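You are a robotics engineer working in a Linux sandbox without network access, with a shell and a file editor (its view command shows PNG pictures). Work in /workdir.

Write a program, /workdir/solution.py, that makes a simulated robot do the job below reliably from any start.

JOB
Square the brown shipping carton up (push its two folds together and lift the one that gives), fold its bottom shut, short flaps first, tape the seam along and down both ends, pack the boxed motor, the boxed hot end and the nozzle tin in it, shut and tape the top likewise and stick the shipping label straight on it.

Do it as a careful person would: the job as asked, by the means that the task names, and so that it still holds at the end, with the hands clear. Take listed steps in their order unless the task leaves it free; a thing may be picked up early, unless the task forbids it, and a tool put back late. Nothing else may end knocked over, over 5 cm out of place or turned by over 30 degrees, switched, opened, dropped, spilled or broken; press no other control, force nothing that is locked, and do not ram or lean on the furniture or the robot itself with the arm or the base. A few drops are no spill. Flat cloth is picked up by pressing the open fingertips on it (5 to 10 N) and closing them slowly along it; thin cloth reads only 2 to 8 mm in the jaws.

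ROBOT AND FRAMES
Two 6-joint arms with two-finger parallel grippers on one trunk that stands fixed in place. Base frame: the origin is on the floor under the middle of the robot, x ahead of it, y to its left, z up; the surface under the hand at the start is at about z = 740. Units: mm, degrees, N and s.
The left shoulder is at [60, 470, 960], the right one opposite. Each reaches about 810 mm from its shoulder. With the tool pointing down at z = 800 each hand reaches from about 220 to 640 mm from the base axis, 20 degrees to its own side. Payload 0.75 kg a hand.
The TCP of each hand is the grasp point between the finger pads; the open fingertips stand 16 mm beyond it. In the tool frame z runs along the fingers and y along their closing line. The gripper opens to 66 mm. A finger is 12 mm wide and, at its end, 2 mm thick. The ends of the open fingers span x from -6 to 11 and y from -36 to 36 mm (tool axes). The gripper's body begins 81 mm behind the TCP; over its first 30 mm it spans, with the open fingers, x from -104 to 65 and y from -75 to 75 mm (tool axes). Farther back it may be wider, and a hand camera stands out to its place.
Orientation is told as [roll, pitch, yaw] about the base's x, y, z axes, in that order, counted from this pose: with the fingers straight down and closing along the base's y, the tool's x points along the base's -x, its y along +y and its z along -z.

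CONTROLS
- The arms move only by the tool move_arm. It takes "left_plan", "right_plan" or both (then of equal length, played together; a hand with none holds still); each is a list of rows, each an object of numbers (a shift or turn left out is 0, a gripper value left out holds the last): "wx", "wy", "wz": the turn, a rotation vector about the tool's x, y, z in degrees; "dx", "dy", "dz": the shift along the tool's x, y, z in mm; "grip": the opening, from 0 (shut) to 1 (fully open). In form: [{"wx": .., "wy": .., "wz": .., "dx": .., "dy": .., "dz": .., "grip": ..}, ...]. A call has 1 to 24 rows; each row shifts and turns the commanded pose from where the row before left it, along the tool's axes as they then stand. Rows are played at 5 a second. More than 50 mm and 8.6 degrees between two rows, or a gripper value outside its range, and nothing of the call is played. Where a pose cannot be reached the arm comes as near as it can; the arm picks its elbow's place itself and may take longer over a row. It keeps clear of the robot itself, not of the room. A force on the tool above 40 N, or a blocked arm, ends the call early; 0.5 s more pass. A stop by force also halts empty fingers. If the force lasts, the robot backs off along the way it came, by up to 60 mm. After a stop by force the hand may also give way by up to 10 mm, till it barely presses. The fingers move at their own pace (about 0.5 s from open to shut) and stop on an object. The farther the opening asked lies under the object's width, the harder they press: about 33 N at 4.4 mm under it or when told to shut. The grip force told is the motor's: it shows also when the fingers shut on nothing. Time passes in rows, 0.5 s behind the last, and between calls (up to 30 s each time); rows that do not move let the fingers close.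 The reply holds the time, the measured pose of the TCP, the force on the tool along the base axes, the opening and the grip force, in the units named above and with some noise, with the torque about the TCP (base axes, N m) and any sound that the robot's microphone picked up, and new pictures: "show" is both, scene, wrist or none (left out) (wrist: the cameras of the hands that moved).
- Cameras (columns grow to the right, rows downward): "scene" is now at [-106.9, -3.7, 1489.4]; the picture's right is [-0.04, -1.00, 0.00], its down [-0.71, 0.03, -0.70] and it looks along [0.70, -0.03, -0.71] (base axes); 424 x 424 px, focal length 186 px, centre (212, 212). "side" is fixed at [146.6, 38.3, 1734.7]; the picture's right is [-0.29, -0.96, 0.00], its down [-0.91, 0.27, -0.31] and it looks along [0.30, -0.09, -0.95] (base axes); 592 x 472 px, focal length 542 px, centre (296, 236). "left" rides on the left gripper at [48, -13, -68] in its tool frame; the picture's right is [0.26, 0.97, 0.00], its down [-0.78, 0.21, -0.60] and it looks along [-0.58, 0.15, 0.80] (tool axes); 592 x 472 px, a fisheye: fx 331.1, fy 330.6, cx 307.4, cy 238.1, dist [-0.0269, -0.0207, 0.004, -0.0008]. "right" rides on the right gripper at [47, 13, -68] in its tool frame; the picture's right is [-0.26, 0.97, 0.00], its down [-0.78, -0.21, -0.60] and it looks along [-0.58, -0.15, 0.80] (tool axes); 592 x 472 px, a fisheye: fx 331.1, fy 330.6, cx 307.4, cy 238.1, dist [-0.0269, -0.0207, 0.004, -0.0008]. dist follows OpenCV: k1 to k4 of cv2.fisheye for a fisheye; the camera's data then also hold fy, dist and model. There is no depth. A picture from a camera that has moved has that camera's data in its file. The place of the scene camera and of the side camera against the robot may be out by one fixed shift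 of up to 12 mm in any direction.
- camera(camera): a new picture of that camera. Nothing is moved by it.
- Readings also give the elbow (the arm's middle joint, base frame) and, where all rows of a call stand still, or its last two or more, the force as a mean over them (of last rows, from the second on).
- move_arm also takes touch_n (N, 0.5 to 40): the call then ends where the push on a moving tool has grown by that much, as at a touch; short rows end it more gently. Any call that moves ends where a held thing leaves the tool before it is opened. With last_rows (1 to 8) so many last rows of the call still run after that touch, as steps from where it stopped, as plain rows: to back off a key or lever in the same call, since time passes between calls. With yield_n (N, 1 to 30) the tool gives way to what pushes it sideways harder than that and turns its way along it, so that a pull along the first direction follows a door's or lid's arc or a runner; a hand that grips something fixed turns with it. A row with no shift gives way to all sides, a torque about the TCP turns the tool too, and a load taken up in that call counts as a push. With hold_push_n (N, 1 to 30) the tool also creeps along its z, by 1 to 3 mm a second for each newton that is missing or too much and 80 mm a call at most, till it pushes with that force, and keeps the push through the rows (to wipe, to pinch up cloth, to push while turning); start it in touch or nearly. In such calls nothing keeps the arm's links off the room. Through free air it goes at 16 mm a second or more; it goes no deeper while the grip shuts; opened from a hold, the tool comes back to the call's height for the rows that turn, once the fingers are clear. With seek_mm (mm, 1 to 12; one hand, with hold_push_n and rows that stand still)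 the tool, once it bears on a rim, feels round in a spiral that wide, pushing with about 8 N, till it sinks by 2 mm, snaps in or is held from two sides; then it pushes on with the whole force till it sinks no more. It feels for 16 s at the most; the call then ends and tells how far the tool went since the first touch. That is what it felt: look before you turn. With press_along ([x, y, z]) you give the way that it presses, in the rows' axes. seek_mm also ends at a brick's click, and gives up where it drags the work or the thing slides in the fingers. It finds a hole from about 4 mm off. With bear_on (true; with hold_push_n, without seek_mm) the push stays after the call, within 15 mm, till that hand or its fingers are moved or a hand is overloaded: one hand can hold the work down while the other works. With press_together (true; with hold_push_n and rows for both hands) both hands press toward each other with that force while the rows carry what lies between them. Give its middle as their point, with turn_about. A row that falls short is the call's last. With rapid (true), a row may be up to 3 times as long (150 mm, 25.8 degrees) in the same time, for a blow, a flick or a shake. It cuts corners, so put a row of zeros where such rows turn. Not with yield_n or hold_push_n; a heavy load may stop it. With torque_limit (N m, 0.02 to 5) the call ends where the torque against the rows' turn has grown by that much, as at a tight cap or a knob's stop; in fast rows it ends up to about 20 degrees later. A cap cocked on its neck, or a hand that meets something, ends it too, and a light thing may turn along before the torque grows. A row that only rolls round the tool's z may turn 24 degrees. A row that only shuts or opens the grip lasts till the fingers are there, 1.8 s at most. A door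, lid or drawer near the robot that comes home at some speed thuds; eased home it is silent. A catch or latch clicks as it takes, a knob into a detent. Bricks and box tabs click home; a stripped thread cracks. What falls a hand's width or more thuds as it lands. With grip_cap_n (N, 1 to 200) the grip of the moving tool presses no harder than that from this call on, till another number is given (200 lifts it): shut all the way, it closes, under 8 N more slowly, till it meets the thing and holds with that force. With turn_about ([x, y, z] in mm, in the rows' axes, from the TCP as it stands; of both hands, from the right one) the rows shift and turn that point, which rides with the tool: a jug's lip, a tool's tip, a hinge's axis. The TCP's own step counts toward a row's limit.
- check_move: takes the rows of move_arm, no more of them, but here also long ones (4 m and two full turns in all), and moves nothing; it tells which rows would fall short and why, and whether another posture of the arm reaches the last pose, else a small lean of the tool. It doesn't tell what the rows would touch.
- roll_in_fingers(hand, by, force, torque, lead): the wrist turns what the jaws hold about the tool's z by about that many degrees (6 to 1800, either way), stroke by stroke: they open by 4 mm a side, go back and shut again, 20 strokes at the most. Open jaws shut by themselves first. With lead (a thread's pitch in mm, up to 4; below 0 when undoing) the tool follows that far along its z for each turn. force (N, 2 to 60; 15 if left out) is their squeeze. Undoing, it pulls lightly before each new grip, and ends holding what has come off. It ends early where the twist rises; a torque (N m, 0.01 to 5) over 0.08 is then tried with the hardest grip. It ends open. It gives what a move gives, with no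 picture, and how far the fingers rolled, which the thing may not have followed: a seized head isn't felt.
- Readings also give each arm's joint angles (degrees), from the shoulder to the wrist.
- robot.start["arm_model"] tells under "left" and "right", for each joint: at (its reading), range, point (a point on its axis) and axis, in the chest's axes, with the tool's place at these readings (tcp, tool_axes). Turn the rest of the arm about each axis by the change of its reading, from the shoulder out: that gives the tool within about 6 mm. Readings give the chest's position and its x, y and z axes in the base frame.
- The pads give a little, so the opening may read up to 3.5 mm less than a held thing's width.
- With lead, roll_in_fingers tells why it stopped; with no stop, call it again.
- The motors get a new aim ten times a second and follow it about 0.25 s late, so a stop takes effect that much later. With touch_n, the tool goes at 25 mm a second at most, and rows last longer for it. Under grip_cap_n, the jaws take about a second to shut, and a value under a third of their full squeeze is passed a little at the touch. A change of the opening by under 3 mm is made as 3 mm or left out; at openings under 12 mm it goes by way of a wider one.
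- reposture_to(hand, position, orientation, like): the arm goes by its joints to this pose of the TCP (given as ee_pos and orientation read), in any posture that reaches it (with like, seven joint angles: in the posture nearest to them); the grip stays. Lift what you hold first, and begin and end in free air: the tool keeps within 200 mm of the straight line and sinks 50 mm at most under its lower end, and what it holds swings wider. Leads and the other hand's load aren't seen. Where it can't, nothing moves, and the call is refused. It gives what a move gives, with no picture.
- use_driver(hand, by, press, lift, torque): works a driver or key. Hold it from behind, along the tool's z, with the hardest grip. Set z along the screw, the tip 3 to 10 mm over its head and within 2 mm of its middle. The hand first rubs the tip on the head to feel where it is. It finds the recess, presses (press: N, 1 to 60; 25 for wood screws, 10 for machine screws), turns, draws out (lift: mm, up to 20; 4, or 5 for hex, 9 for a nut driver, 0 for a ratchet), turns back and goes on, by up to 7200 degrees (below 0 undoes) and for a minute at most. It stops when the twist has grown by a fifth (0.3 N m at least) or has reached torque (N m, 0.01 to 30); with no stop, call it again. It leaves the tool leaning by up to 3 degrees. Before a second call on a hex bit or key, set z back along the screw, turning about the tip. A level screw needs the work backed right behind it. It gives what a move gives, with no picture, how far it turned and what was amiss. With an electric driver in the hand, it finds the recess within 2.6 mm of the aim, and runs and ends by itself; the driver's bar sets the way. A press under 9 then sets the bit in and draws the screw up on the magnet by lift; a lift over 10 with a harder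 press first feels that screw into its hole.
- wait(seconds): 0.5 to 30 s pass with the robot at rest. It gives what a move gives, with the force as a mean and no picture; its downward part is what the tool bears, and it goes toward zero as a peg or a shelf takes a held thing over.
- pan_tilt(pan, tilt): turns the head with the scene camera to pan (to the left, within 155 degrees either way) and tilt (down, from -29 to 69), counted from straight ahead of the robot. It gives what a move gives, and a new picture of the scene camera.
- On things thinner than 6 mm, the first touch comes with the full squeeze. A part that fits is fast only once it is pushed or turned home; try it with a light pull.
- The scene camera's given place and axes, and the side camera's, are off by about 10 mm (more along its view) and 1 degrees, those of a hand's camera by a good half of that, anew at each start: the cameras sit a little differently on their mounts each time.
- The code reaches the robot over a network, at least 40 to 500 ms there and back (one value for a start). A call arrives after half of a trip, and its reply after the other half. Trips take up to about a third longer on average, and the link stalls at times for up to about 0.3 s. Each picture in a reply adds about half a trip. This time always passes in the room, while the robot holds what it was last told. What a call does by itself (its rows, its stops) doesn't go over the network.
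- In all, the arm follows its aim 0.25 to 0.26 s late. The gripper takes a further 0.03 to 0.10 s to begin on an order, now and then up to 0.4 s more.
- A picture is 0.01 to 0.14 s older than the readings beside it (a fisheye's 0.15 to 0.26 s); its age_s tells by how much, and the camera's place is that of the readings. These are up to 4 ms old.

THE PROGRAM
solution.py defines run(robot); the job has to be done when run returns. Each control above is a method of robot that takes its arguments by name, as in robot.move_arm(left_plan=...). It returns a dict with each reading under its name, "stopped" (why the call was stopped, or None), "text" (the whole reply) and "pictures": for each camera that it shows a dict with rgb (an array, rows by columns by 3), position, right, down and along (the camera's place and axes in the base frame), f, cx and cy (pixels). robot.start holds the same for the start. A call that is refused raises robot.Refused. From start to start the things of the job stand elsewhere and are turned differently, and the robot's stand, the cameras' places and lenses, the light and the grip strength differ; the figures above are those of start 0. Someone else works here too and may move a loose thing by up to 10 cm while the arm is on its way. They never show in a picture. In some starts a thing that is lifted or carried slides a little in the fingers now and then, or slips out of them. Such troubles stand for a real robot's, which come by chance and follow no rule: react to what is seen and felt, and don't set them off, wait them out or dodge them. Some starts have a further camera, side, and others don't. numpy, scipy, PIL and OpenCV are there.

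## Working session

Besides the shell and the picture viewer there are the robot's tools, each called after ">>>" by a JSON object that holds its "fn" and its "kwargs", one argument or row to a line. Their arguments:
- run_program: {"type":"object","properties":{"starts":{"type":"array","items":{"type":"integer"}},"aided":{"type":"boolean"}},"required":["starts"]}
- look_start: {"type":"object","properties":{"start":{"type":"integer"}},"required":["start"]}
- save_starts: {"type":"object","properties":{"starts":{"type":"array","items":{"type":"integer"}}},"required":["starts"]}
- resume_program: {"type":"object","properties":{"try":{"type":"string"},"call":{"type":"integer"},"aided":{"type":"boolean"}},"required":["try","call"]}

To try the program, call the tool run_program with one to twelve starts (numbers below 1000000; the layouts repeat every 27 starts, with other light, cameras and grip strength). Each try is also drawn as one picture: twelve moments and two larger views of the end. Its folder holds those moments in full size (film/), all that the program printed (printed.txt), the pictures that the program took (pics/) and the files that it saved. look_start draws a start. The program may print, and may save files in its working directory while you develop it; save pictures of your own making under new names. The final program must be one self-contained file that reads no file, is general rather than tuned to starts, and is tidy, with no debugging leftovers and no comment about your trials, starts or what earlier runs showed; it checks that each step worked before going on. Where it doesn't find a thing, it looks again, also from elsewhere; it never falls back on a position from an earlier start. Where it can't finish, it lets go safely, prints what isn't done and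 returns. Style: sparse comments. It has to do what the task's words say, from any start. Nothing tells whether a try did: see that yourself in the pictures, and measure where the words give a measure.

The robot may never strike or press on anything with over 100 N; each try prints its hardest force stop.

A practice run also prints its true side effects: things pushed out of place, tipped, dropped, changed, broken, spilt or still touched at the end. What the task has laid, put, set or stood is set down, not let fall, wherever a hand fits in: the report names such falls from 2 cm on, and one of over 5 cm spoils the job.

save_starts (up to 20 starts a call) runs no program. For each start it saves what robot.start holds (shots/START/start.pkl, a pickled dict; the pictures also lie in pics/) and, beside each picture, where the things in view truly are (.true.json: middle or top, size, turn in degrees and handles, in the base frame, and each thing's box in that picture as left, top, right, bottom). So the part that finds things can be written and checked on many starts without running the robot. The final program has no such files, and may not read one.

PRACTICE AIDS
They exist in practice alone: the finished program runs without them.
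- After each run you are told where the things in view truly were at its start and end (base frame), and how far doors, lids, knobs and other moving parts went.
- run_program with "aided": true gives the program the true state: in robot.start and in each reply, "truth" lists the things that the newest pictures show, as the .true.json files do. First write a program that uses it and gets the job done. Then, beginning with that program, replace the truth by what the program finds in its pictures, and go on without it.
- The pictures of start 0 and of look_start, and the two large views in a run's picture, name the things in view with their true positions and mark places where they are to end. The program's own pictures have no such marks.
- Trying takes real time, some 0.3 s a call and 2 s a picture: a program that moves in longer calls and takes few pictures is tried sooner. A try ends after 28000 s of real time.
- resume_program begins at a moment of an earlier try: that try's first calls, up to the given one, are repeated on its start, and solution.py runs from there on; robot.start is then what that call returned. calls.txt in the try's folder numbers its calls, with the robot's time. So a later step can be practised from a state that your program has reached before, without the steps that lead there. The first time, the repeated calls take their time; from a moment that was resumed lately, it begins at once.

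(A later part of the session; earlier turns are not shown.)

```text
truly, at the end (base frame, mm): brown shipping carton middle [347.0, -105.0, 866.0], turned -37.0 degrees; boxed motor middle [560.0, 342.0, 775.0], turned -87.0 degrees; brown shipping carton inside top [393.0, -44.0, 911.0], turned -37.0 degrees; boxed hot end middle [468.0, 346.0, 769.0], turned -96.0 degrees; nozzle tin middle [378.0, 345.0, 766.0], turned -92.0 degrees; shipping label middle [407.0, -402.0, 829.0], turned -92.0 degrees; label feeder middle [433.0, -403.0, 791.0], turned -92.0 degrees; order board middle [470.0, 346.0, 747.0], turned -92.0 degrees; packing tool board middle [474.0, -336.0, 747.0], turned -92.0 degrees; brown shipping carton front bottom flap middle [369.0, -75.0, 917.0], turned to 90.3 degrees (shut 90.0, open 0.0); red tape gun middle [474.0, -237.0, 783.0], turned 1.0 degrees; brown shipping carton right bottom flap middle [455.0, -89.0, 913.0], turned to 90.0 degrees (shut 90.0, open 0.0); brown shipping carton right wall middle [485.0, -113.0, 866.0], turned to 87.4 degrees (shut 90.0, open 0.0); brown shipping carton front top flap middle [347.0, -105.0, 778.0], turned to 0.5 degrees (shut 90.0, open 0.0); grey work t-shirt middle [522.0, 632.0, 784.0], its own corners (two of the hem, then the upper outer ends) [[428.0, 624.0, 743.0], [532.0, 651.0, 742.0], [441.0, 504.0, 752.0], [453.0, 692.0, 741.0]], the middle of its top edge [632.0, 600.0, 745.0], 12% lying open; brown shipping carton left wall middle [306.0, 21.0, 866.0], turned to 87.4 degrees (shut 90.0, open 0.0)
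truly, parts that move: brown shipping carton back bottom flap turns from 90 (shut) to 0 (open) degrees: 0 at the start, -22.9 to 90.4 on the way, 90.3 at the end; brown shipping carton back wall turns from 90 (shut) to 0 (open) degrees: 178 at the start, 45 to 178 on the way, 92.6 at the end; brown shipping carton front bottom flap turns from 90 (shut) to 0 (open) degrees: 0 at the start, -3.7 to 90.4 on the way, 90.3 at the end; brown shipping carton left bottom flap turns from 90 (shut) to 0 (open) degrees: 0 at the start, -0.6 to 156 on the way, 90 at the end; brown shipping carton back top flap turns from 90 (shut) to 0 (open) degrees: 0 at the start, -4.8 to 4.7 on the way, 0.7 at the end; brown shipping carton left wall turns from 90 (shut) to 0 (open) degrees: 2 at the start, 2 to 135 on the way, 87.4 at the end; brown shipping carton front top flap turns from 90 (shut) to 0 (open) degrees: 0 at the start, -4.7 to 6 on the way, 0.5 at the end; brown shipping carton right bottom flap turns from 90 (shut) to 0 (open) degrees: -0 at the start, -2.8 to 151.1 on the way, 90 at the end
Not done: tape the bottom, turn the carton over, pack the goods, fold the top shut, tape the top, stick the label on (it did not c
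cpu 124

start 17: the program ran to its end; ended at 819 s after 378 calls; force stops 0; side effects: none; picture: runs/099_start17/film.png
truly, at the start (base frame, mm): brown shipping carton middle [461.0, 92.0, 742.0], turned -97.0 degrees; boxed motor middle [562.0, 348.0, 775.0], turned -91.0 degrees; brown shipping carton inside top [416.0, 97.0, 818.0], turned -97.0 degrees; boxed hot end middle [470.0, 358.0, 769.0], turned -100.0 degrees; nozzle tin middle [380.0, 364.0, 766.0], turned -96.0 degrees; shipping label middle [403.0, -397.0, 829.0], turned -103.0 degrees; order board middle [472.0, 358.0, 747.0], turned -96.0 degrees; brown shipping carton back bottom flap middle [355.0, -47.0, 751.0], turned to 0.0 degrees (shut 90.0, open 0.0); brown shipping carton left bottom flap middle [380.0, 137.0, 748.0], turned to 0.0 degrees (shut 90.0, open 0.0); brown shipping carton left wall middle [465.0, 127.0, 748.0], turned to 2.0 degrees (shut 90.0, open 0.0); brown shipping carton back wall middle [444.0, -57.0, 751.0], turned to 178.0 degrees (shut 90.0, open 0.0); brown shipping carton front bottom flap middle [372.0, 102.0, 742.0], turned to 0.0 degrees (shut 90.0, open 0.0); brown shipping carton left top flap middle [549.0, 117.0, 748.0], turned to 0.0 degrees (shut 90.0, open 0.0); brown shipping carton back top flap middle [532.0, -67.0, 751.0], turned to 0.0 degrees (shut 90.0, open 0.0); brown shipping carton front top flap middle [549.0, 82.0, 742.0], turned to 0.0 degrees (shut 90.0, open 0.0); red tape gun middle [497.0, -266.0, 783.0], turned -11.0 degrees
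truly, at the end (base frame, mm): brown shipping carton middle [350.0, -99.0, 866.0], turned -31.0 degrees; boxed motor middle [562.0, 348.0, 775.0], turned -91.0 degrees; brown shipping carton inside top [390.0, -34.0, 911.0], turned -31.0 degrees; boxed hot end middle [470.0, 358.0, 769.0], turned -100.0 degrees; nozzle tin middle [380.0, 364.0, 766.0], turned -96.0 degrees; shipping label middle [403.0, -397.0, 829.0], turned -103.0 degrees; label feeder middle [428.0, -403.0, 791.0], turned -103.0 degrees; order board middle [472.0, 358.0, 747.0], turned -96.0 degrees; packing tool board middle [482.0, -345.0, 747.0], turned -103.0 degrees; brown shipping carton front bottom flap middle [370.0, -67.0, 917.0], turned to 90.3 degrees (shut 90.0, open 0.0); red tape gun middle [495.0, -248.0, 783.0], turned -11.0 degrees; brown shipping carton right bottom flap middle [457.0, -73.0, 913.0], turned to 90.0 degrees (shut 90.0, open 0.0); brown shipping carton right wall middle [488.0, -94.0, 866.0], turned to 87.4 degrees (shut 90.0, open 0.0); brown shipping carton front top flap middle [351.0, -98.0, 778.0], turned to 2.1 degrees (shut 90.0, open 0.0); grey work t-shirt middle [522.0, 632.0, 784.0], its own corners (two of the hem, then the upper outer ends) [[428.0, 624.0, 743.0], [532.0, 651.0, 742.0], [441.0, 504.0, 752.0], [453.0, 692.0, 741.0]], the middle of its top edge [632.0, 600.0, 745.0], 12% lying open; brown shipping carton left wall middle [298.0, 23.0, 866.0], turned to 87.4 degrees (shut 90.0, open 0.0)
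truly, parts that move: brown shipping carton back bottom flap turns from 90 (shut) to 0 (open) degrees: 0 at the start, -24.3 to 90.3 on the way, 90.3 at the end; brown shipping carton left bottom flap turns from 90 (shut) to 0 (open) degrees: 0 at the start, -0.9 to 155.6 on the way, 90 at the end; brown shipping carton left wall turns from 90 (shut) to 0 (open) degrees: 2 at the start, 2 to 135 on the way, 87.4 at the end; brown shipping carton back wall turns from 90 (shut) to 0 (open) degrees: 178 at the start, 45 to 178 on the way, 92.6 at the end; brown shipping carton front bottom flap turns from 90 (shut) to 0 (open) degrees: 0 at the start, -2.8 to 90.4 on the way, 90.3 at the end; brown shipping carton left top flap turns from 90 (shut) to 0 (open) degrees: 0 at the start, -1.3 to 0 on the way, -1.2 at the end; brown shipping carton back top flap turns from 90 (shut) to 0 (open) degrees: 0 at the start, -5.1 to 4 on the way, -0.2 at the end; brown shipping carton front top flap turns from 90 (shut) to 0 (open) degrees: 0 at the start, -8.1 to 6.7 on the way, 2.1 at the end
Not done: tape the bottom, turn the carton over, pack the goods, fold the top shut, tape the top, stick the label on (it did not c
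cpu 126

start 18: the program ran to its end; ended at 900 s after 378 calls; force stops 0; side effects: none; picture: runs/099_start18/film.png
truly, at the start (base frame, mm): brown shipping carton middle [396.0, 52.0, 742.0], turned -72.0 degrees; boxed motor middle [566.0, 328.0, 775.0], turned -83.0 degrees; brown shipping carton inside top [354.0, 38.0, 818.0], turned -72.0 degrees; boxed hot end middle [474.0, 325.0, 769.0], turned -92.0 degrees; nozzle tin middle [384.0, 318.0, 766.0], turned -88.0 degrees; shipping label middle [403.0, -439.0, 829.0], turned -92.0 degrees; order board middle [476.0, 325.0, 747.0], turned -88.0 degrees; brown shipping carton back bottom flap middle [358.0, -118.0, 751.0], turned to 0.0 degrees (shut 90.0, open 0.0); brown shipping carton front bottom flap middle [312.0, 25.0, 742.0], turned to 0.0 degrees (shut 90.0, open 0.0); brown shipping carton left bottom flap middle [305.0, 59.0, 748.0], turned to 0.0 degrees (shut 90.0, open 0.0); brown shipping carton back wall middle [443.0, -91.0, 751.0], turned to 178.0 degrees (shut 90.0, open 0.0); brown shipping carton left top flap middle [466.0, 112.0, 748.0], turned to 0.0 degrees (shut 90.0, open 0.0); brown shipping carton left wall middle [386.0, 85.0, 748.0], turned to 2.0 degrees (shut 90.0, open 0.0); grey work t-shirt middle [522.0, 632.0, 784.0], its own corners (two of the hem, then the upper outer ends) [[428.0, 624.0, 743.0], [532.0, 651.0, 742.0], [441.0, 504.0, 752.0], [453.0, 692.0, 741.0]], the middle of its top edge [632.0, 600.0, 745.0], 12% lying open; brown shipping carton front top flap middle [481.0, 79.0, 742.0], turned to 0.0 degrees (shut 90.0, open 0.0); brown shipping carton back top flap middle [527.0, -63.0, 751.0], turned to 0.0 degrees (shut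 90.0, open 0.0)
truly, at the end (base frame, mm): brown shipping carton middle [342.0, -110.0, 866.0], turned -36.0 degrees; boxed motor middle [566.0, 328.0, 775.0], turned -83.0 degrees; brown shipping carton inside top [387.0, -48.0, 911.0], turned -36.0 degrees; boxed hot end middle [474.0, 325.0, 769.0], turned -92.0 degrees; nozzle tin middle [384.0, 318.0, 766.0], turned -88.0 degrees; shipping label middle [403.0, -439.0, 829.0], turned -92.0 degrees; label feeder middle [429.0, -439.0, 791.0], turned -92.0 degrees; packing tool board middle [470.0, -373.0, 747.0], turned -92.0 degrees; red tape gun middle [469.0, -274.0, 783.0], turned 1.0 degrees; brown shipping carton front bottom flap middle [364.0, -79.0, 917.0], turned to 90.3 degrees (shut 90.0, open 0.0); order board middle [476.0, 325.0, 747.0], turned -88.0 degrees; brown shipping carton right bottom flap middle [450.0, -92.0, 913.0], turned to 90.0 degrees (shut 90.0, open 0.0); brown shipping carton right wall middle [480.0, -116.0, 866.0], turned to 87.4 degrees (shut 90.0, open 0.0); brown shipping carton front top flap middle [342.0, -109.0, 778.0], turned to 2.1 degrees (shut 90.0, open 0.0); grey work t-shirt middle [522.0, 632.0, 784.0], its own corners (two of the hem, then the upper outer ends) [[428.0, 624.0, 743.0], [532.0, 651.0, 742.0], [441.0, 504.0, 752.0], [453.0, 692.0, 741.0]], the middle of its top edge [632.0, 600.0, 745.0], 12% lying open; brown shipping carton back bottom flap middle [415.0, -20.0, 917.0], turned to 90.3 degrees (shut 90.0, open 0.0)
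truly, parts that move: brown shipping carton back bottom flap turns from 90 (shut) to 0 (open) degrees: 0 at the start, -21.3 to 90.4 on the way, 90.3 at the end; brown shipping carton front bottom flap turns from 90 (shut) to 0 (open) degrees: 0 at the start, -3.6 to 90.3 on the way, 90.3 at the end; brown shipping carton left bottom flap turns from 90 (shut) to 0 (open) degrees: 0 at the start, -0.9 to 155.2 on the way, 90 at the end; brown shipping carton back wall turns from 90 (shut) to 0 (open) degrees: 178 at the start, 45 to 178 on the way, 92.6 at the end; brown shipping carton left top flap turns from 90 (shut) to 0 (open) degrees: 0 at the start, -0.9 to 0 on the way, -0.8 at the end; brown shipping carton left wall turns from 90 (shut) to 0 (open) degrees: 2 at the start, 2 to 135 on the way, 87.4 at the end; brown shipping carton front top flap turns from 90 (shut) to 0 (open) degrees: 0 at the start, -3.9 to 5.2 on the way, 2.1 at the end; brown shipping carton back top flap turns from 90 (shut) to 0 (open) degrees: 0 at the start, -5.1 to 5.2 on the way, -0.9 at the end
Not done: tape the bottom, turn the carton over, pack the goods, fold the top shut, tape the top, stick the label on (it did not c
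cpu 126
```

```bash
cd /workdir; for d in runs/099_*; do echo "== $d"; grep -hE "TAPE|TROUBLE|STOP|TEXT|DEVERR" $d/log.txt | cut -c1-190; done
```

```text
== runs/099_start1
TROUBLE 171 the right hand cannot reach [ 445. -320.  817.] ['seize:838', '<lambda>:406', 'reach:398']
  TEXT 224 heard: rip, rip
  TEXT 226 heard: rip, rip, rip
  TEXT 229 heard: rip, rip, rip, rip
  TEXT 230 heard: rip
  TEXT 232 heard: rip, rip
  TEXT 234 heard: snap
TAPE [1 1 1 1 1 1 1 1 1 1 1 1 1 1 1 1 1 1 1 1] [1 1 1 1 0 0]
  TEXT 296 heard: rip, rip
  TEXT 298 heard: rip, rip
  TEXT 301 heard: rip, rip, rip, rip
  TEXT 302 heard: rip
  TEXT 304 heard: rip, rip
  TEXT 306 heard: snap
TAPE [1 1 1 1 1 1 1 1 1 1 1 1 1 1 1 1 1 1 1 1] [1 1 1 1 0 0]
TROUBLE 327 the right hand cannot reach [ 445. -320.  817.] ['_run_module_as_main:203', '_run_code:88', 'tape_seam:1175']
== runs/099_start10
  TEXT 192 heard: rip, rip
  TEXT 194 heard: rip, rip
  TEXT 197 heard: rip, rip, rip
  TEXT 198 heard: rip, rip
  TEXT 200 heard: rip, rip
  TEXT 203 heard: snap
TAPE [1 1 1 1 1 1 1 1 1 1 0 0 1 1 1 1 1 1 1 1] [1 1 1 1 0 0]
TROUBLE 235 a thing was not gripped well ['tape_once:1162', 'take_gun:1076', 'seize:846']
STOP 241 stopped in row 1 (right hand): the force on the tool passed its limit at 40 N (the readings are
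  TEXT 241 stops so far: 1, the hardest at 40 N
TROUBLE 241 an arm was stopped in row 1 (right hand): the force on the tool passed its limit at 40 N ( ['tape_seam:1175', 'let_go:818', 'touch_down:435']
  TEXT 242 stops so far: 1, the hardest at 40 N
  TEXT 243 stops so far: 1, the hardest at 40 N
  TEXT 244 stops so far: 1, the hardest at 40 N
  TEXT 245 stops so far: 1, the hardest at 40 N
  TEXT 246 stops so far: 1, the hardest at 40 N
  TEXT 247 stops so far: 1, the hardest at 40 N
  TEXT 248 stops so far: 1, the hardest at 40 N
  TEXT 249 stops so far: 1, the hardest at 40 N
  TEXT 253 stops so far: 1, the hardest at 40 N
  TEXT 256 stops so far: 1, the hardest at 40 N
  TEXT 257 stops so far: 1, the hardest at 40 N
  TEXT 258 stops so far: 1, the hardest at 40 N
STOP 259 stopped in row 1 (right hand): the force on the tool passed its limit at 40 N (the readings are
  TEXT 259 stops so far: 2, the hardest at 40 N
TROUBLE 259 an arm was stopped in row 1 (right hand): the force on the tool passed its limit at 40 N ( ['take_gun:1076', 'seize:839', 'settle:429']
  TEXT 260 stops so far: 2, the hardest at 40 N
  TEXT 261 stops so far: 2, the hardest at 40 N
  TEXT 262 stops so far: 2, the hardest at 40 N
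  TEXT 263 stops so far: 2, the hardest at 40 N
  TEXT 264 stops so far: 2, the hardest at 40 N
  TEXT 265 stops so far: 2, the hardest at 40 N
  TEXT 266 stops so far: 2, the hardest at 40 N
  TEXT 267 stops so far: 2, the hardest at 40 N
  TEXT 268 stops so far: 2, the hardest at 40 N
TROUBLE 271 an arm was stopped in row 1 (right hand): the force on the tool passed its limit at 40 N ( ['_run_module_as_main:203', '_run_code:88', 'tape_seam:1175']
  TEXT 272 stops so far: 2, the hardest at 40 N
  TEXT 273 stops so far: 2, the hardest at 40 N
  TEXT 274 stops so far: 2, the hardest at 40 N
  TEXT 275 stops so far: 2, the hardest at 40 N
  TEXT 276 stops so far: 2, the hardest at 40 N
  TEXT 277 stops so far: 2, the hardest at 40 N
  TEXT 278 stops so far: 2, the hardest at 40 N
  TEXT 279 stops so far: 2, the hardest at 40 N
  TEXT 280 stops so far: 2, the hardest at 40 N
== runs/099_start11
  TEXT 195 heard: rip, rip
  TEXT 197 heard: rip, rip, rip
  TEXT 200 heard: rip, rip, rip, rip
  TEXT 201 heard: rip
  TEXT 203 heard: rip, rip
  TEXT 205 heard: snap
TAPE [1 1 1 1 1 1 1 1 1 1 1 0 0 1 1 1 1 1 1 1] [1 1 1 0 0 0]
  TEXT 260 heard: rip, rip
  TEXT 262 heard: rip, rip
  TEXT 265 heard: rip, rip, rip, rip
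  TEXT 266 heard: rip
  TEXT 268 heard: rip, rip
  TEXT 270 heard: snap
TAPE [1 1 1 1 1 1 1 1 1 1 1 0 0 1 1 1 1 1 1 1] [1 1 1 0 0 0]
  TEXT 322 heard: rip, rip
  TEXT 324 heard: rip, rip
  TEXT 327 heard: rip, rip, rip, rip
  TEXT 328 heard: rip
  TEXT 330 heard: rip, rip
  TEXT 332 heard: snap
TAPE [1 1 1 1 1 1 1 1 1 1 1 0 0 1 1 1 1 1 1 1] [1 1 1 0 0 0]
TROUBLE 353 it did not come out as it should ['_run_module_as_main:203', '_run_code:88', 'tape_seam:1175']
== runs/099_start12
  TEXT 202 heard: rip, rip
  TEXT 204 heard: rip, rip, rip
  TEXT 207 heard: rip, rip, rip, rip
  TEXT 208 heard: rip
  TEXT 210 heard: rip, rip
  TEXT 212 heard: snap
TAPE [1 1 1 1 1 1 1 1 1 1 1 1 1 1 1 1 1 1 1 1] [1 1 1 1 0 0]
  TEXT 263 heard: rip, rip, rip
  TEXT 265 heard: rip, rip
  TEXT 268 heard: rip, rip, rip, rip
  TEXT 269 heard: rip
  TEXT 271 heard: rip, rip
  TEXT 273 heard: snap
TAPE [1 1 1 1 1 1 1 1 1 1 1 1 1 1 1 1 1 1 1 1] [1 1 1 0 0 0]
  TEXT 341 heard: rip, rip
  TEXT 342 heard: rip
  TEXT 343 heard: rip, rip
  TEXT 346 heard: rip, rip, rip
  TEXT 347 heard: rip, rip
  TEXT 349 heard: rip, rip
  TEXT 351 heard: snap
TAPE [1 1 1 1 1 1 1 1 1 1 1 1 1 1 1 1 1 1 1 1] [1 1 1 0 0 0]
TROUBLE 372 it did not come out as it should ['_run_module_as_main:203', '_run_code:88', 'tape_seam:1175']
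== runs/099_start13
STOP 54 stopped in row 8 (left hand): the force on the tool passed its limit at 40 N (the readings are 
  TEXT 54 stops so far: 1, the hardest at 40 N
TROUBLE 54 an arm was stopped in row 8 (left hand): the force on the tool passed its limit at 40 N (t ['_run_code:88', 'square_up:961', 'open_tube:913']
  TEXT 55 stops so far: 1, the hardest at 40 N
  TEXT 56 stops so far: 1, the hardest at 40 N
  TEXT 57 stops so far: 1, the hardest at 40 N
  TEXT 58 stops so far: 1, the hardest at 40 N
  TEXT 59 stops so far: 1, the hardest at 40 N
  TEXT 60 stops so far: 1, the hardest at 40 N
STOP 61 stopped in row 1 (right hand): the force on the tool passed its limit at 40 N (the readings are
  TEXT 61 stops so far: 2, the hardest at 40 N
TROUBLE 61 an arm was stopped in row 1 (right hand): the force on the tool passed its limit at 40 N ( ['square_up:961', 'let_go:818', 'touch_down:435']
  TEXT 62 stops so far: 2, the hardest at 40 N
  TEXT 63 stops so far: 2, the hardest at 40 N
  TEXT 64 stops so far: 2, the hardest at 40 N
  TEXT 65 heard: thud
  TEXT 65 stops so far: 2, the hardest at 40 N
  TEXT 66 stops so far: 2, the hardest at 40 N
  TEXT 67 stops so far: 2, the hardest at 40 N
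  TEXT 68 stops so far: 2, the hardest at 40 N
  TEXT 72 stops so far: 2, the hardest at 40 N
  TEXT 73 stops so far: 2, the hardest at 40 N
  TEXT 74 stops so far: 2, the hardest at 40 N
  TEXT 75 stops so far: 2, the hardest at 40 N
  TEXT 76 stops so far: 2, the hardest at 40 N
  TEXT 77 stops so far: 2, the hardest at 40 N
  TEXT 78 stops so far: 2, the hardest at 40 N
  TEXT 79 stops so far: 2, the hardest at 40 N
  TEXT 83 stops so far: 2, the hardest at 40 N
  TEXT 84 stops so far: 2, the hardest at 40 N
  TEXT 85 stops so far: 2, the hardest at 40 N
  TEXT 86 stops so far: 2, the hardest at 40 N
  TEXT 87 stops so far: 2, the hardest at 40 N
  TEXT 88 stops so far: 2, the hardest at 40 N
  TEXT 89 stops so far: 2, the hardest at 40 N
  TEXT 90 stops so far: 2, the hardest at 40 N
  TEXT 91 stops so far: 2, the hardest at 40 N
  TEXT 92 stops so far: 2, the hardest at 40 N
  TEXT 93 stops so far: 2, the hardest at 40 N
  TEXT 94 stops so far: 2, the hardest at 40 N
  TEXT 95 stops so far: 2, the hardest at 40 N
  TEXT 96 stops so far: 2, the hardest at 40 N
  TEXT 97 stops so far: 2, the hardest at 40 N
  TEXT 98 stops so far: 2, the hardest at 40 N
  TEXT 99 stops so far: 2, the hardest at 40 N
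  TEXT 100 stops so far: 2, the hardest at 40 N
  TEXT 101 stops so far: 2, the hardest at 40 N
  TEXT 102 stops so far: 2, the hardest at 40 N
  TEXT 103 stops so far: 2, the hardest at 40 N
  TEXT 104 stops so far: 2, the hardest at 40 N
  TEXT 105 stops so far: 2, the hardest at 40 N
STOP 106 stopped in row 8 (left hand): the force on the tool passed its limit at 40 N (the readings are 
  TEXT 106 stops so far: 3, the hardest at 40 N
TROUBLE 106 an arm was stopped in row 8 (left hand): the force on the tool passed its limit at 40 N (t ['_run_code:88', 'square_up:961', 'open_tube:913']
  TEXT 107 stops so far: 3, the hardest at 40 N
  TEXT 108 stops so far: 3, the hardest at 40 N
  TEXT 109 stops so far: 3, the hardest at 40 N
  TEXT 110 stops so far: 3, the hardest at 40 N
  TEXT 111 stops so far: 3, the hardest at 40 N
  TEXT 112 stops so far: 3, the hardest at 40 N
  TEXT 113 stops so far: 3, the hardest at 40 N
  TEXT 114 stops so far: 3, the hardest at 40 N
  TEXT 115 stops so far: 3, the hardest at 40 N
  TEXT 116 stops so far: 3, the hardest at 40 N
  TEXT 117 stops so far: 3, the hardest at 40 N
  TEXT 118 stops so far: 3, the hardest at 40 N
  TEXT 119 stops so far: 3, the hardest at 40 N
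  TEXT 123 stops so far: 3, the hardest at 40 N
  TEXT 124 stops so far: 3, the hardest at 40 N
  TEXT 125 stops so far: 3, the hardest at 40 N
  TEXT 126 stops so far: 3, the hardest at 40 N
  TEXT 127 stops so far: 3, the hardest at 40 N
  TEXT 128 stops so far: 3, the hardest at 40 N
  TEXT 129 stops so far: 3, the hardest at 40 N
  TEXT 130 stops so far: 3, the hardest at 40 N
  TEXT 134 stops so far: 3, the hardest at 40 N
  TEXT 135 stops so far: 3, the hardest at 40 N
  TEXT 136 stops so far: 3, the hardest at 40 N
  TEXT 137 stops so far: 3, the hardest at 40 N
  TEXT 138 stops so far: 3, the hardest at 40 N
  TEXT 139 stops so far: 3, the hardest at 40 N
  TEXT 140 stops so far: 3, the hardest at 40 N
  TEXT 141 stops so far: 3, the hardest at 40 N
  TEXT 142 stops so far: 3, the hardest at 40 N
  TEXT 143 stops so far: 3, the hardest at 40 N
  TEXT 144 stops so far: 3, the hardest at 40 N
  TEXT 145 stops so far: 3, the hardest at 40 N
  TEXT 146 stops so far: 3, the hardest at 40 N
  TEXT 147 stops so far: 3, the hardest at 40 N
  TEXT 148 stops so far: 3, the hardest at 40 N
  TEXT 149 stops so far: 3, the hardest at 40 N
  TEXT 150 stops so far: 3, the hardest at 40 N
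  TEXT 151 stops so far: 3, the hardest at 40 N
  TEXT 152 stops so far: 3, the hardest at 40 N
  TEXT 153 stops so far: 3, the hardest at 40 N
  TEXT 154 stops so far: 3, the hardest at 40 N
  TEXT 155 stops so far: 3, the hardest at 40 N
  TEXT 156 stops so far: 3, the hardest at 40 N
  TEXT 157 stops so far: 3, the hardest at 40 N
STOP 158 stopped in row 8 (left hand): the force on the tool passed its limit at 40 N (the readings are 
  TEXT 158 stops so far: 4, the hardest at 40 N
TROUBLE 158 an arm was stopped in row 8 (left hand): the force on the tool passed its limit at 40 N (t ['_run_code:88', 'square_up:961', 'open_tube:913']
  TEXT 159 stops so far: 4, the hardest at 40 N
  TEXT 160 stops so far: 4, the hardest at 40 N
  TEXT 161 stops so far: 4, the hardest at 40 N
  TEXT 162 stops so far: 4, the hardest at 40 N
  TEXT 163 stops so far: 4, the hardest at 40 N
  TEXT 164 stops so far: 4, the hardest at 40 N
  TEXT 165 stops so far: 4, the hardest at 40 N
  TEXT 166 stops so far: 4, the hardest at 40 N
  TEXT 167 stops so far: 4, the hardest at 40 N
  TEXT 168 stops so far: 4, the hardest at 40 N
  TEXT 169 stops so far: 4, the hardest at 40 N
  TEXT 170 stops so far: 4, the hardest at 40 N
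  TEXT 171 stops so far: 4, the hardest at 40 N
  TEXT 175 stops so far: 4, the hardest at 40 N
  TEXT 176 stops so far: 4, the hardest at 40 N
  TEXT 177 stops so far: 4, the hardest at 40 N
  TEXT 178 stops so far: 4, the hardest at 40 N
  TEXT 179 stops so far: 4, the hardest at 40 N
  TEXT 180 stops so far: 4, the hardest at 40 N
  TEXT 181 stops so far: 4, the hardest at 40 N
  TEXT 182 stops so far: 4, the hardest at 40 N
  TEXT 186 stops so far: 4, the hardest at 40 N
  TEXT 187 stops so far: 4, the hardest at 40 N
  TEXT 188 stops so far: 4, the hardest at 40 N
  TEXT 189 stops so far: 4, the hardest at 40 N
  TEXT 190 stops so far: 4, the hardest at 40 N
  TEXT 191 stops so far: 4, the hardest at 40 N
  TEXT 192 stops so far: 4, the hardest at 40 N
  TEXT 193 stops so far: 4, the hardest at 40 N
  TEXT 194 stops so far: 4, the hardest at 40 N
  TEXT 195 stops so far: 4, the hardest at 40 N
  TEXT 196 stops so far: 4, the hardest at 40 N
  TEXT 197 stops so far: 4, the hardest at 40 N
  TEXT 198 stops so far: 4, the hardest at 40 N
  TEXT 199 stops so far: 4, the hardest at 40 N
  TEXT 200 stops so far: 4, the hardest at 40 N
  TEXT 201 stops so far: 4, the hardest at 40 N
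  TEXT 202 stops so far: 4, the hardest at 40 N
  TEXT 203 stops so far: 4, the hardest at 40 N
  TEXT 204 stops so far: 4, the hardest at 40 N
  TEXT 205 stops so far: 4, the hardest at 40 N
  TEXT 206 stops so far: 4, the hardest at 40 N
  TEXT 207 stops so far: 4, the hardest at 40 N
  TEXT 208 stops so far: 4, the hardest at 40 N
  TEXT 209 stops so far: 4, the hardest at 40 N
  TEXT 210 stops so far: 4, the hardest at 40 N
  TEXT 211 stops so far: 4, the hardest at 40 N
  TEXT 212 stops so far: 4, the hardest at 40 N
  TEXT 213 stops so far: 4, the hardest at 40 N
  TEXT 214 stops so far: 4, the hardest at 40 N
  TEXT 215 stops so far: 4, the hardest at 40 N
  TEXT 216 stops so far: 4, the hardest at 40 N
  TEXT 217 stops so far: 4, the hardest at 40 N
  TEXT 218 stops so far: 4, the hardest at 40 N
  TEXT 219 stops so far: 4, the hardest at 40 N
  TEXT 220 stops so far: 4, the hardest at 40 N
  TEXT 221 stops so far: 4, the hardest at 40 N
  TEXT 225 stops so far: 4, the hardest at 40 N
  TEXT 226 stops so far: 4, the hardest at 40 N
  TEXT 227 stops so far: 4, the hardest at 40 N
  TEXT 228 stops so far: 4, the hardest at 40 N
  TEXT 229 stops so far: 4, the hardest at 40 N
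  TEXT 230 stops so far: 4, the hardest at 40 N
  TEXT 231 stops so far: 4, the hardest at 40 N
  TEXT 232 stops so far: 4, the hardest at 40 N
  TEXT 233 stops so far: 4, the hardest at 40 N
  TEXT 234 stops so far: 4, the hardest at 40 N
  TEXT 235 stops so far: 4, the hardest at 40 N
  TEXT 239 stops so far: 4, the hardest at 40 N
  TEXT 240 stops so far: 4, the hardest at 40 N
  TEXT 241 stops so far: 4, the hardest at 40 N
  TEXT 242 stops so far: 4, the hardest at 40 N
  TEXT 243 stops so far: 4, the hardest at 40 N
  TEXT 244 stops so far: 4, the hardest at 40 N
  TEXT 245 stops so far: 4, the hardest at 40 N
  TEXT 246 stops so far: 4, the hardest at 40 N
  TEXT 247 stops so far: 4, the hardest at 40 N
  TEXT 248 stops so far: 4, the hardest at 40 N
  TEXT 249 stops so far: 4, the hardest at 40 N
  TEXT 250 stops so far: 4, the hardest at 40 N
  TEXT 254 stops so far: 4, the hardest at 40 N
  TEXT 255 stops so far: 4, the hardest at 40 N
  TEXT 256 stops so far: 4, the hardest at 40 N
  TEXT 257 stops so far: 4, the hardest at 40 N
  TEXT 258 stops so far: 4, the hardest at 40 N
  TEXT 259 stops so far: 4, the hardest at 40 N
  TEXT 260 stops so far: 4, the hardest at 40 N
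  TEXT 261 stops so far: 4, the hardest at 40 N
  TEXT 262 stops so far: 4, the hardest at 40 N
  TEXT 263 stops so far: 4, the hardest at 40 N
  TEXT 264 stops so far: 4, the hardest at 40 N
  TEXT 265 stops so far: 4, the hardest at 40 N
  TEXT 266 stops so far: 4, the hardest at 40 N
  TEXT 267 stops so far: 4, the hardest at 40 N
  TEXT 268 stops so far: 4, the hardest at 40 N
  TEXT 269 stops so far: 4, the hardest at 40 N
  TEXT 270 stops so far: 4, the hardest at 40 N
  TEXT 271 stops so far: 4, the hardest at 40 N
  TEXT 272 stops so far: 4, the hardest at 40 N
  TEXT 273 stops so far: 4, the hardest at 40 N
  TEXT 274 stops so far: 4, the hardest at 40 N
  TEXT 275 stops so far: 4, the hardest at 40 N
  TEXT 276 stops so far: 4, the hardest at 40 N
  TEXT 277 stops so far: 4, the hardest at 40 N
  TEXT 278 stops so far: 4, the hardest at 40 N
  TEXT 279 stops so far: 4, the hardest at 40 N
  TEXT 280 stops so far: 4, the hardest at 40 N
  TEXT 281 stops so far: 4, the hardest at 40 N
  TEXT 282 stops so far: 4, the hardest at 40 N
  TEXT 286 stops so far: 4, the hardest at 40 N
  TEXT 287 stops so far: 4, the hardest at 40 N
  TEXT 288 stops so far: 4, the hardest at 40 N
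  TEXT 289 stops so far: 4, the hardest at 40 N
  TEXT 290 stops so far: 4, the hardest at 40 N
  TEXT 291 stops so far: 4, the hardest at 40 N
  TEXT 292 stops so far: 4, the hardest at 40 N
  TEXT 293 stops so far: 4, the hardest at 40 N
  TEXT 297 stops so far: 4, the hardest at 40 N
  TEXT 298 stops so far: 4, the hardest at 40 N
  TEXT 299 stops so far: 4, the hardest at 40 N
  TEXT 300 stops so far: 4, the hardest at 40 N
  TEXT 301 stops so far: 4, the hardest at 40 N
  TEXT 302 stops so far: 4, the hardest at 40 N
  TEXT 303 stops so far: 4, the hardest at 40 N
  TEXT 304 stops so far: 4, the hardest at 40 N
  TEXT 305 stops so far: 4, the hardest at 40 N
  TEXT 309 stops so far: 4, the hardest at 40 N
  TEXT 310 stops so far: 4, the hardest at 40 N
  TEXT 311 stops so far: 4, the hardest at 40 N
  TEXT 312 stops so far: 4, the hardest at 40 N
  TEXT 313 stops so far: 4, the hardest at 40 N
  TEXT 314 stops so far: 4, the hardest at 40 N
  TEXT 315 stops so far: 4, the hardest at 40 N
  TEXT 319 stops so far: 4, the hardest at 40 N
  TEXT 322 stops so far: 4, the hardest at 40 N
  TEXT 323 stops so far: 4, the hardest at 40 N
  TEXT 324 stops so far: 4, the hardest at 40 N
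  TEXT 325 stops so far: 4, the hardest at 40 N
  TEXT 326 stops so far: 4, the hardest at 40 N
  TEXT 327 stops so far: 4, the hardest at 40 N
  TEXT 329 stops so far: 4, the hardest at 40 N
  TEXT 330 stops so far: 4, the hardest at 40 N
  TEXT 332 stops so far: 4, the hardest at 40 N
  TEXT 333 stops so far: 4, the hardest at 40 N
  TEXT 334 stops so far: 4, the hardest at 40 N
  TEXT 335 stops so far: 4, the hardest at 40 N
  TEXT 336 stops so far: 4, the hardest at 40 N
  TEXT 340 stops so far: 4, the hardest at 40 N
  TEXT 341 stops so far: 4, the hardest at 40 N
  TEXT 342 stops so far: 4, the hardest at 40 N
  TEXT 343 stops so far: 4, the hardest at 40 N
  TEXT 344 stops so far: 4, the hardest at 40 N
  TEXT 345 stops so far: 4, the hardest at 40 N
  TEXT 346 stops so far: 4, the hardest at 40 N
  TEXT 347 stops so far: 4, the hardest at 40 N
  TEXT 348 stops so far: 4, the hardest at 40 N
  TEXT 349 stops so far: 4, the hardest at 40 N
  TEXT 350 heard: rip, rip
  TEXT 350 stops so far: 4, the hardest at 40 N
  TEXT 351 stops so far: 4, the hardest at 40 N
  TEXT 352 heard: rip, rip, rip
  TEXT 352 stops so far: 4, the hardest at 40 N
  TEXT 353 stops so far: 4, the hardest at 40 N
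  TEXT 354 stops so far: 4, the hardest at 40 N
  TEXT 355 heard: rip, rip, rip, rip
  TEXT 355 stops so far: 4, the hardest at 40 N
  TEXT 356 heard: rip
  TEXT 356 stops so far: 4, the hardest at 40 N
  TEXT 357 stops so far: 4, the hardest at 40 N
  TEXT 358 heard: rip, rip
  TEXT 358 stops so far: 4, the hardest at 40 N
  TEXT 359 stops so far: 4, the hardest at 40 N
  TEXT 360 heard: snap
  TEXT 360 stops so far: 4, the hardest at 40 N
  TEXT 361 stops so far: 4, the hardest at 40 N
  TEXT 362 stops so far: 4, the hardest at 40 N
  TEXT 363 stops so far: 4, the hardest at 40 N
  TEXT 364 stops so far: 4, the hardest at 40 N
  TEXT 365 stops so far: 4, the hardest at 40 N
  TEXT 366 stops so far: 4, the hardest at 40 N
  TEXT 367 stops so far: 4, the hardest at 40 N
  TEXT 368 stops so far: 4, the hardest at 40 N
  TEXT 369 stops so far: 4, the hardest at 40 N
  TEXT 370 stops so far: 4, the hardest at 40 N
  TEXT 371 stops so far: 4, the hardest at 40 N
  TEXT 375 stops so far: 4, the hardest at 40 N
TAPE [1 1 1 1 1 1 1 1 1 1 1 1 1 1 1 1 1 1 1 1] [1 1 1 1 0 0]
  TEXT 378 stops so far: 4, the hardest at 40 N
  TEXT 382 stops so far: 4, the hardest at 40 N
  TEXT 385 stops so far: 4, the hardest at 40 N
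  TEXT 386 stops so far: 4, the hardest at 40 N
  TEXT 387 stops so far: 4, the hardest at 40 N
  TEXT 388 stops so far: 4, the hardest at 40 N
  TEXT 389 stops so far: 4, the hardest at 40 N
  TEXT 390 stops so far: 4, the hardest at 40 N
  TEXT 392 stops so far: 4, the hardest at 40 N
  TEXT 393 stops so far: 4, the hardest at 40 N
  TEXT 395 stops so far: 4, the hardest at 40 N
  TEXT 396 stops so far: 4, the hardest at 40 N
  TEXT 397 stops so far: 4, the hardest at 40 N
  TEXT 398 stops so far: 4, the hardest at 40 N
  TEXT 399 stops so far: 4, the hardest at 40 N
  TEXT 403 stops so far: 4, the hardest at 40 N
  TEXT 404 stops so far: 4, the hardest at 40 N
  TEXT 405 stops so far: 4, the hardest at 40 N
  TEXT 406 stops so far: 4, the hardest at 40 N
  TEXT 407 stops so far: 4, the hardest at 40 N
  TEXT 408 stops so far: 4, the hardest at 40 N
  TEXT 409 stops so far: 4, the hardest at 40 N
  TEXT 410 stops so far: 4, the hardest at 40 N
  TEXT 411 stops so far: 4, the hardest at 40 N
  TEXT 412 heard: rip, rip, rip
  TEXT 412 stops so far: 4, the hardest at 40 N
  TEXT 413 stops so far: 4, the hardest at 40 N
  TEXT 414 heard: rip, rip
  TEXT 414 stops so far: 4, the hardest at 40 N
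  TEXT 415 stops so far: 4, the hardest at 40 N
  TEXT 416 stops so far: 4, the hardest at 40 N
  TEXT 417 heard: rip, rip, rip, rip
  TEXT 417 stops so far: 4, the hardest at 40 N
  TEXT 418 heard: rip
  TEXT 418 stops so far: 4, the hardest at 40 N
  TEXT 419 stops so far: 4, the hardest at 40 N
  TEXT 420 heard: rip, rip
  TEXT 420 stops so far: 4, the hardest at 40 N
  TEXT 421 stops so far: 4, the hardest at 40 N
  TEXT 422 heard: snap
  TEXT 422 stops so far: 4, the hardest at 40 N
  TEXT 423 stops so far: 4, the hardest at 40 N
  TEXT 424 stops so far: 4, the hardest at 40 N
  TEXT 425 stops so far: 4, the hardest at 40 N
  TEXT 426 stops so far: 4, the hardest at 40 N
  TEXT 427 stops so far: 4, the hardest at 40 N
  TEXT 428 stops so far: 4, the hardest at 40 N
  TEXT 429 stops so far: 4, the hardest at 40 N
  TEXT 430 stops so far: 4, the hardest at 40 N
  TEXT 431 stops so far: 4, the hardest at 40 N
  TEXT 432 stops so far: 4, the hardest at 40 N
  TEXT 433 stops so far: 4, the hardest at 40 N
  TEXT 434 stops so far: 4, the hardest at 40 N
  TEXT 438 stops so far: 4, the hardest at 40 N
TAPE [1 1 1 1 1 1 1 1 1 1 1 1 1 1 1 1 1 1 1 1] [1 1 1 0 0 0]
  TEXT 441 stops so far: 4, the hardest at 40 N
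  TEXT 445 stops so far: 4, the hardest at 40 N
  TEXT 448 stops so far: 4, the hardest at 40 N
  TEXT 449 stops so far: 4, the hardest at 40 N
  TEXT 450 stops so far: 4, the hardest at 40 N
  TEXT 451 stops so far: 4, the hardest at 40 N
  TEXT 452 stops so far: 4, the hardest at 40 N
  TEXT 453 stops so far: 4, the hardest at 40 N
  TEXT 455 stops so far: 4, the hardest at 40 N
  TEXT 456 stops so far: 4, the hardest at 40 N
  TEXT 458 stops so far: 4, the hardest at 40 N
  TEXT 459 stops so far: 4, the hardest at 40 N
  TEXT 460 stops so far: 4, the hardest at 40 N
  TEXT 461 stops so far: 4, the hardest at 40 N
  TEXT 462 stops so far: 4, the hardest at 40 N
  TEXT 466 stops so far: 4, the hardest at 40 N
  TEXT 467 stops so far: 4, the hardest at 40 N
  TEXT 468 stops so far: 4, the hardest at 40 N
  TEXT 469 stops so far: 4, the hardest at 40 N
  TEXT 470 stops so far: 4, the hardest at 40 N
  TEXT 471 stops so far: 4, the hardest at 40 N
  TEXT 472 stops so far: 4, the hardest at 40 N
  TEXT 473 stops so far: 4, the hardest at 40 N
  TEXT 474 stops so far: 4, the hardest at 40 N
  TEXT 475 stops so far: 4, the hardest at 40 N
  TEXT 476 heard: rip, rip
  TEXT 476 stops so far: 4, the hardest at 40 N
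  TEXT 477 stops so far: 4, the hardest at 40 N
  TEXT 478 heard: rip, rip
  TEXT 478 stops so far: 4, the hardest at 40 N
  TEXT 479 stops so far: 4, the hardest at 40 N
  TEXT 480 stops so far: 4, the hardest at 40 N
  TEXT 481 heard: rip, rip, rip, rip
  TEXT 481 stops so far: 4, the hardest at 40 N
  TEXT 482 heard: rip
  TEXT 482 stops so far: 4, the hardest at 40 N
  TEXT 483 stops so far: 4, the hardest at 40 N
  TEXT 484 heard: rip, rip
  TEXT 484 stops so far: 4, the hardest at 40 N
  TEXT 485 stops so far: 4, the hardest at 40 N
  TEXT 486 heard: snap
  TEXT 486 stops so far: 4, the hardest at 40 N
  TEXT 487 stops so far: 4, the hardest at 40 N
  TEXT 488 stops so far: 4, the hardest at 40 N
  TEXT 489 stops so far: 4, the hardest at 40 N
  TEXT 490 stops so far: 4, the hardest at 40 N
  TEXT 491 stops so far: 4, the hardest at 40 N
  TEXT 492 stops so far: 4, the hardest at 40 N
  TEXT 493 stops so far: 4, the hardest at 40 N
  TEXT 494 stops so far: 4, the hardest at 40 N
  TEXT 495 stops so far: 4, the hardest at 40 N
  TEXT 496 stops so far: 4, the hardest at 40 N
  TEXT 497 stops so far: 4, the hardest at 40 N
  TEXT 501 stops so far: 4, the hardest at 40 N
TAPE [1 1 1 1 1 1 1 1 1 1 1 1 1 1 1 1 1 1 1 1] [1 1 1 0 0 0]
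  TEXT 504 stops so far: 4, the hardest at 40 N
  TEXT 505 stops so far: 4, the hardest at 40 N
TROUBLE 508 it did not come out as it should ['_run_module_as_main:203', '_run_code:88', 'tape_seam:1175']
  TEXT 509 stops so far: 4, the hardest at 40 N
  TEXT 510 stops so far: 4, the hardest at 40 N
  TEXT 511 stops so far: 4, the hardest at 40 N
  TEXT 512 stops so far: 4, the hardest at 40 N
  TEXT 513 stops so far: 4, the hardest at 40 N
  TEXT 514 stops so far: 4, the hardest at 40 N
  TEXT 515 stops so far: 4, the hardest at 40 N
  TEXT 516 stops so far: 4, the hardest at 40 N
  TEXT 517 stops so far: 4, the hardest at 40 N
== runs/099_start14
  TEXT 189 heard: rip, rip
  TEXT 191 heard: rip
  TEXT 194 heard: rip, rip, rip, rip
  TEXT 195 heard: rip
  TEXT 197 heard: rip, rip
  TEXT 199 heard: snap
TAPE [1 1 0 0 1 1 1 1 1 1 1 1 0 0 1 1 1 1 1 1] [1 1 1 1 0 0]
  TEXT 260 heard: rip, rip
  TEXT 262 heard: rip
  TEXT 265 heard: rip, rip, rip, rip
  TEXT 266 heard: rip
  TEXT 268 heard: rip, rip
  TEXT 270 heard: snap
TAPE [1 1 0 0 1 1 1 1 1 1 1 1 0 0 1 1 1 1 1 1] [1 1 1 1 0 0]
  TEXT 333 heard: rip, rip
  TEXT 335 heard: rip, rip
  TEXT 338 heard: rip, rip, rip, rip
  TEXT 339 heard: rip
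  TEXT 341 heard: rip, rip
  TEXT 343 heard: snap
TAPE [1 1 0 1 1 1 1 1 1 1 1 1 0 0 1 1 1 1 1 1] [1 1 1 1 0 0]
TROUBLE 364 it did not come out as it should ['_run_module_as_main:203', '_run_code:88', 'tape_seam:1175']
== runs/099_start15
  TEXT 190 heard: rip, rip
  TEXT 192 heard: rip, rip, rip
  TEXT 195 heard: rip, rip, rip, rip
  TEXT 196 heard: rip
  TEXT 198 heard: rip
  TEXT 203 heard: snap
TAPE [1 1 1 1 1 1 1 1 1 1 1 1 1 1 1 1 1 1 1 1] [1 0 0 0 0 0]
  TEXT 250 heard: rip, rip
  TEXT 252 heard: rip, rip
  TEXT 255 heard: rip, rip, rip, rip
  TEXT 256 heard: rip
  TEXT 258 heard: rip, rip
  TEXT 260 heard: snap
TAPE [1 1 1 1 1 1 1 1 1 1 1 1 1 1 1 1 1 1 1 1] [1 1 1 1 0 0]
  TEXT 320 heard: rip, rip
  TEXT 322 heard: rip, rip
  TEXT 325 heard: rip, rip, rip, rip
  TEXT 326 heard: rip
  TEXT 328 heard: rip, rip
  TEXT 330 heard: snap
TAPE [1 1 1 1 1 1 1 1 1 1 1 1 1 1 1 1 1 1 1 1] [1 1 1 0 0 0]
TROUBLE 351 it did not come out as it should ['_run_module_as_main:203', '_run_code:88', 'tape_seam:1175']
== runs/099_start17
  TEXT 187 heard: rip, rip
  TEXT 189 heard: rip
  TEXT 192 heard: rip, rip, rip, rip
  TEXT 193 heard: rip
  TEXT 195 heard: rip, rip
  TEXT 197 heard: snap
TAPE [1 1 1 1 1 1 1 1 1 1 1 0 0 1 1 1 1 1 1 1] [1 1 1 0 0 0]
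  TEXT 267 heard: rip, rip
  TEXT 269 heard: rip, rip
  TEXT 270 heard: rip
  TEXT 272 heard: snap, rip, rip
  TEXT 273 heard: rip
  TEXT 275 heard: rip, rip
  TEXT 277 heard: snap
TAPE [1 1 1 1 1 1 1 1 1 1 1 0 1 1 1 1 1 1 1 1] [1 1 1 1 0 0]
  TEXT 338 heard: rip, rip
  TEXT 339 heard: rip
  TEXT 341 heard: rip
  TEXT 343 heard: rip, rip, rip, rip
  TEXT 344 heard: rip
  TEXT 346 heard: rip, rip
  TEXT 348 heard: snap
TAPE [1 1 1 1 1 1 1 1 1 1 1 0 1 1 1 1 1 1 1 1] [1 1 1 0 0 0]
TROUBLE 369 it did not come out as it should ['_run_module_as_main:203', '_run_code:88', 'tape_seam:1175']
== runs/099_start18
  TEXT 195 heard: rip, rip
  TEXT 197 heard: rip, rip, rip
  TEXT 200 heard: rip, rip, rip, rip
  TEXT 201 heard: rip
  TEXT 203 heard: rip, rip
  TEXT 205 heard: snap
TAPE [1 1 1 1 1 1 1 1 1 1 1 1 1 1 1 1 1 1 1 1] [1 1 1 1 0 0]
  TEXT 266 heard: rip, rip
  TEXT 268 heard: snap, rip
  TEXT 271 heard: rip, rip, rip, rip
  TEXT 272 heard: rip, rip
  TEXT 274 heard: rip
  TEXT 276 heard: snap
TAPE [1 1 1 1 1 1 1 1 1 1 1 1 1 1 1 1 1 1 1 1] [1 1 1 1 0 0]
  TEXT 338 heard: rip, rip
  TEXT 340 heard: rip
  TEXT 343 heard: rip, rip, rip, rip
  TEXT 344 heard: rip
  TEXT 346 heard: rip, rip
  TEXT 348 heard: snap
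TAPE [1 1 1 1 1 1 1 1 1 1 1 1 1 1 1 1 1 1 1 1] [1 1 1 1 0 0]
TROUBLE 369 it did not come out as it should ['_run_module_as_main:203', '_run_code:88', 'tape_seam:1175']
== runs/099_start8
  TEXT 198 heard: rip, rip
  TEXT 200 heard: rip, rip
  TEXT 203 heard: rip, rip, rip, rip
  TEXT 204 heard: rip
  TEXT 206 heard: rip, rip
  TEXT 208 heard: snap
TAPE [1 1 1 1 1 1 1 1 1 1 1 1 0 1 1 1 1 1 1 1] [1 1 1 1 0 0]
  TEXT 271 heard: rip, rip
  TEXT 273 heard: rip, rip
  TEXT 276 heard: rip, rip, rip, rip
  TEXT 277 heard: rip
  TEXT 279 heard: rip, rip
  TEXT 281 heard: snap
TAPE [1 1 1 1 1 1 1 1 1 1 1 1 0 1 1 1 1 1 1 1] [1 1 1 1 0 0]
  TEXT 335 heard: rip, rip
  TEXT 337 heard: rip
  TEXT 340 heard: rip, rip, rip, rip
  TEXT 341 heard: rip
  TEXT 343 heard: rip, rip
  TEXT 345 heard: snap
TAPE [1 1 1 1 1 1 1 1 1 1 1 1 0 1 1 1 1 1 1 1] [1 1 1 1 0 0]
TROUBLE 366 it did not come out as it should ['_run_module_as_main:203', '_run_code:88', 'tape_seam:1175']
```

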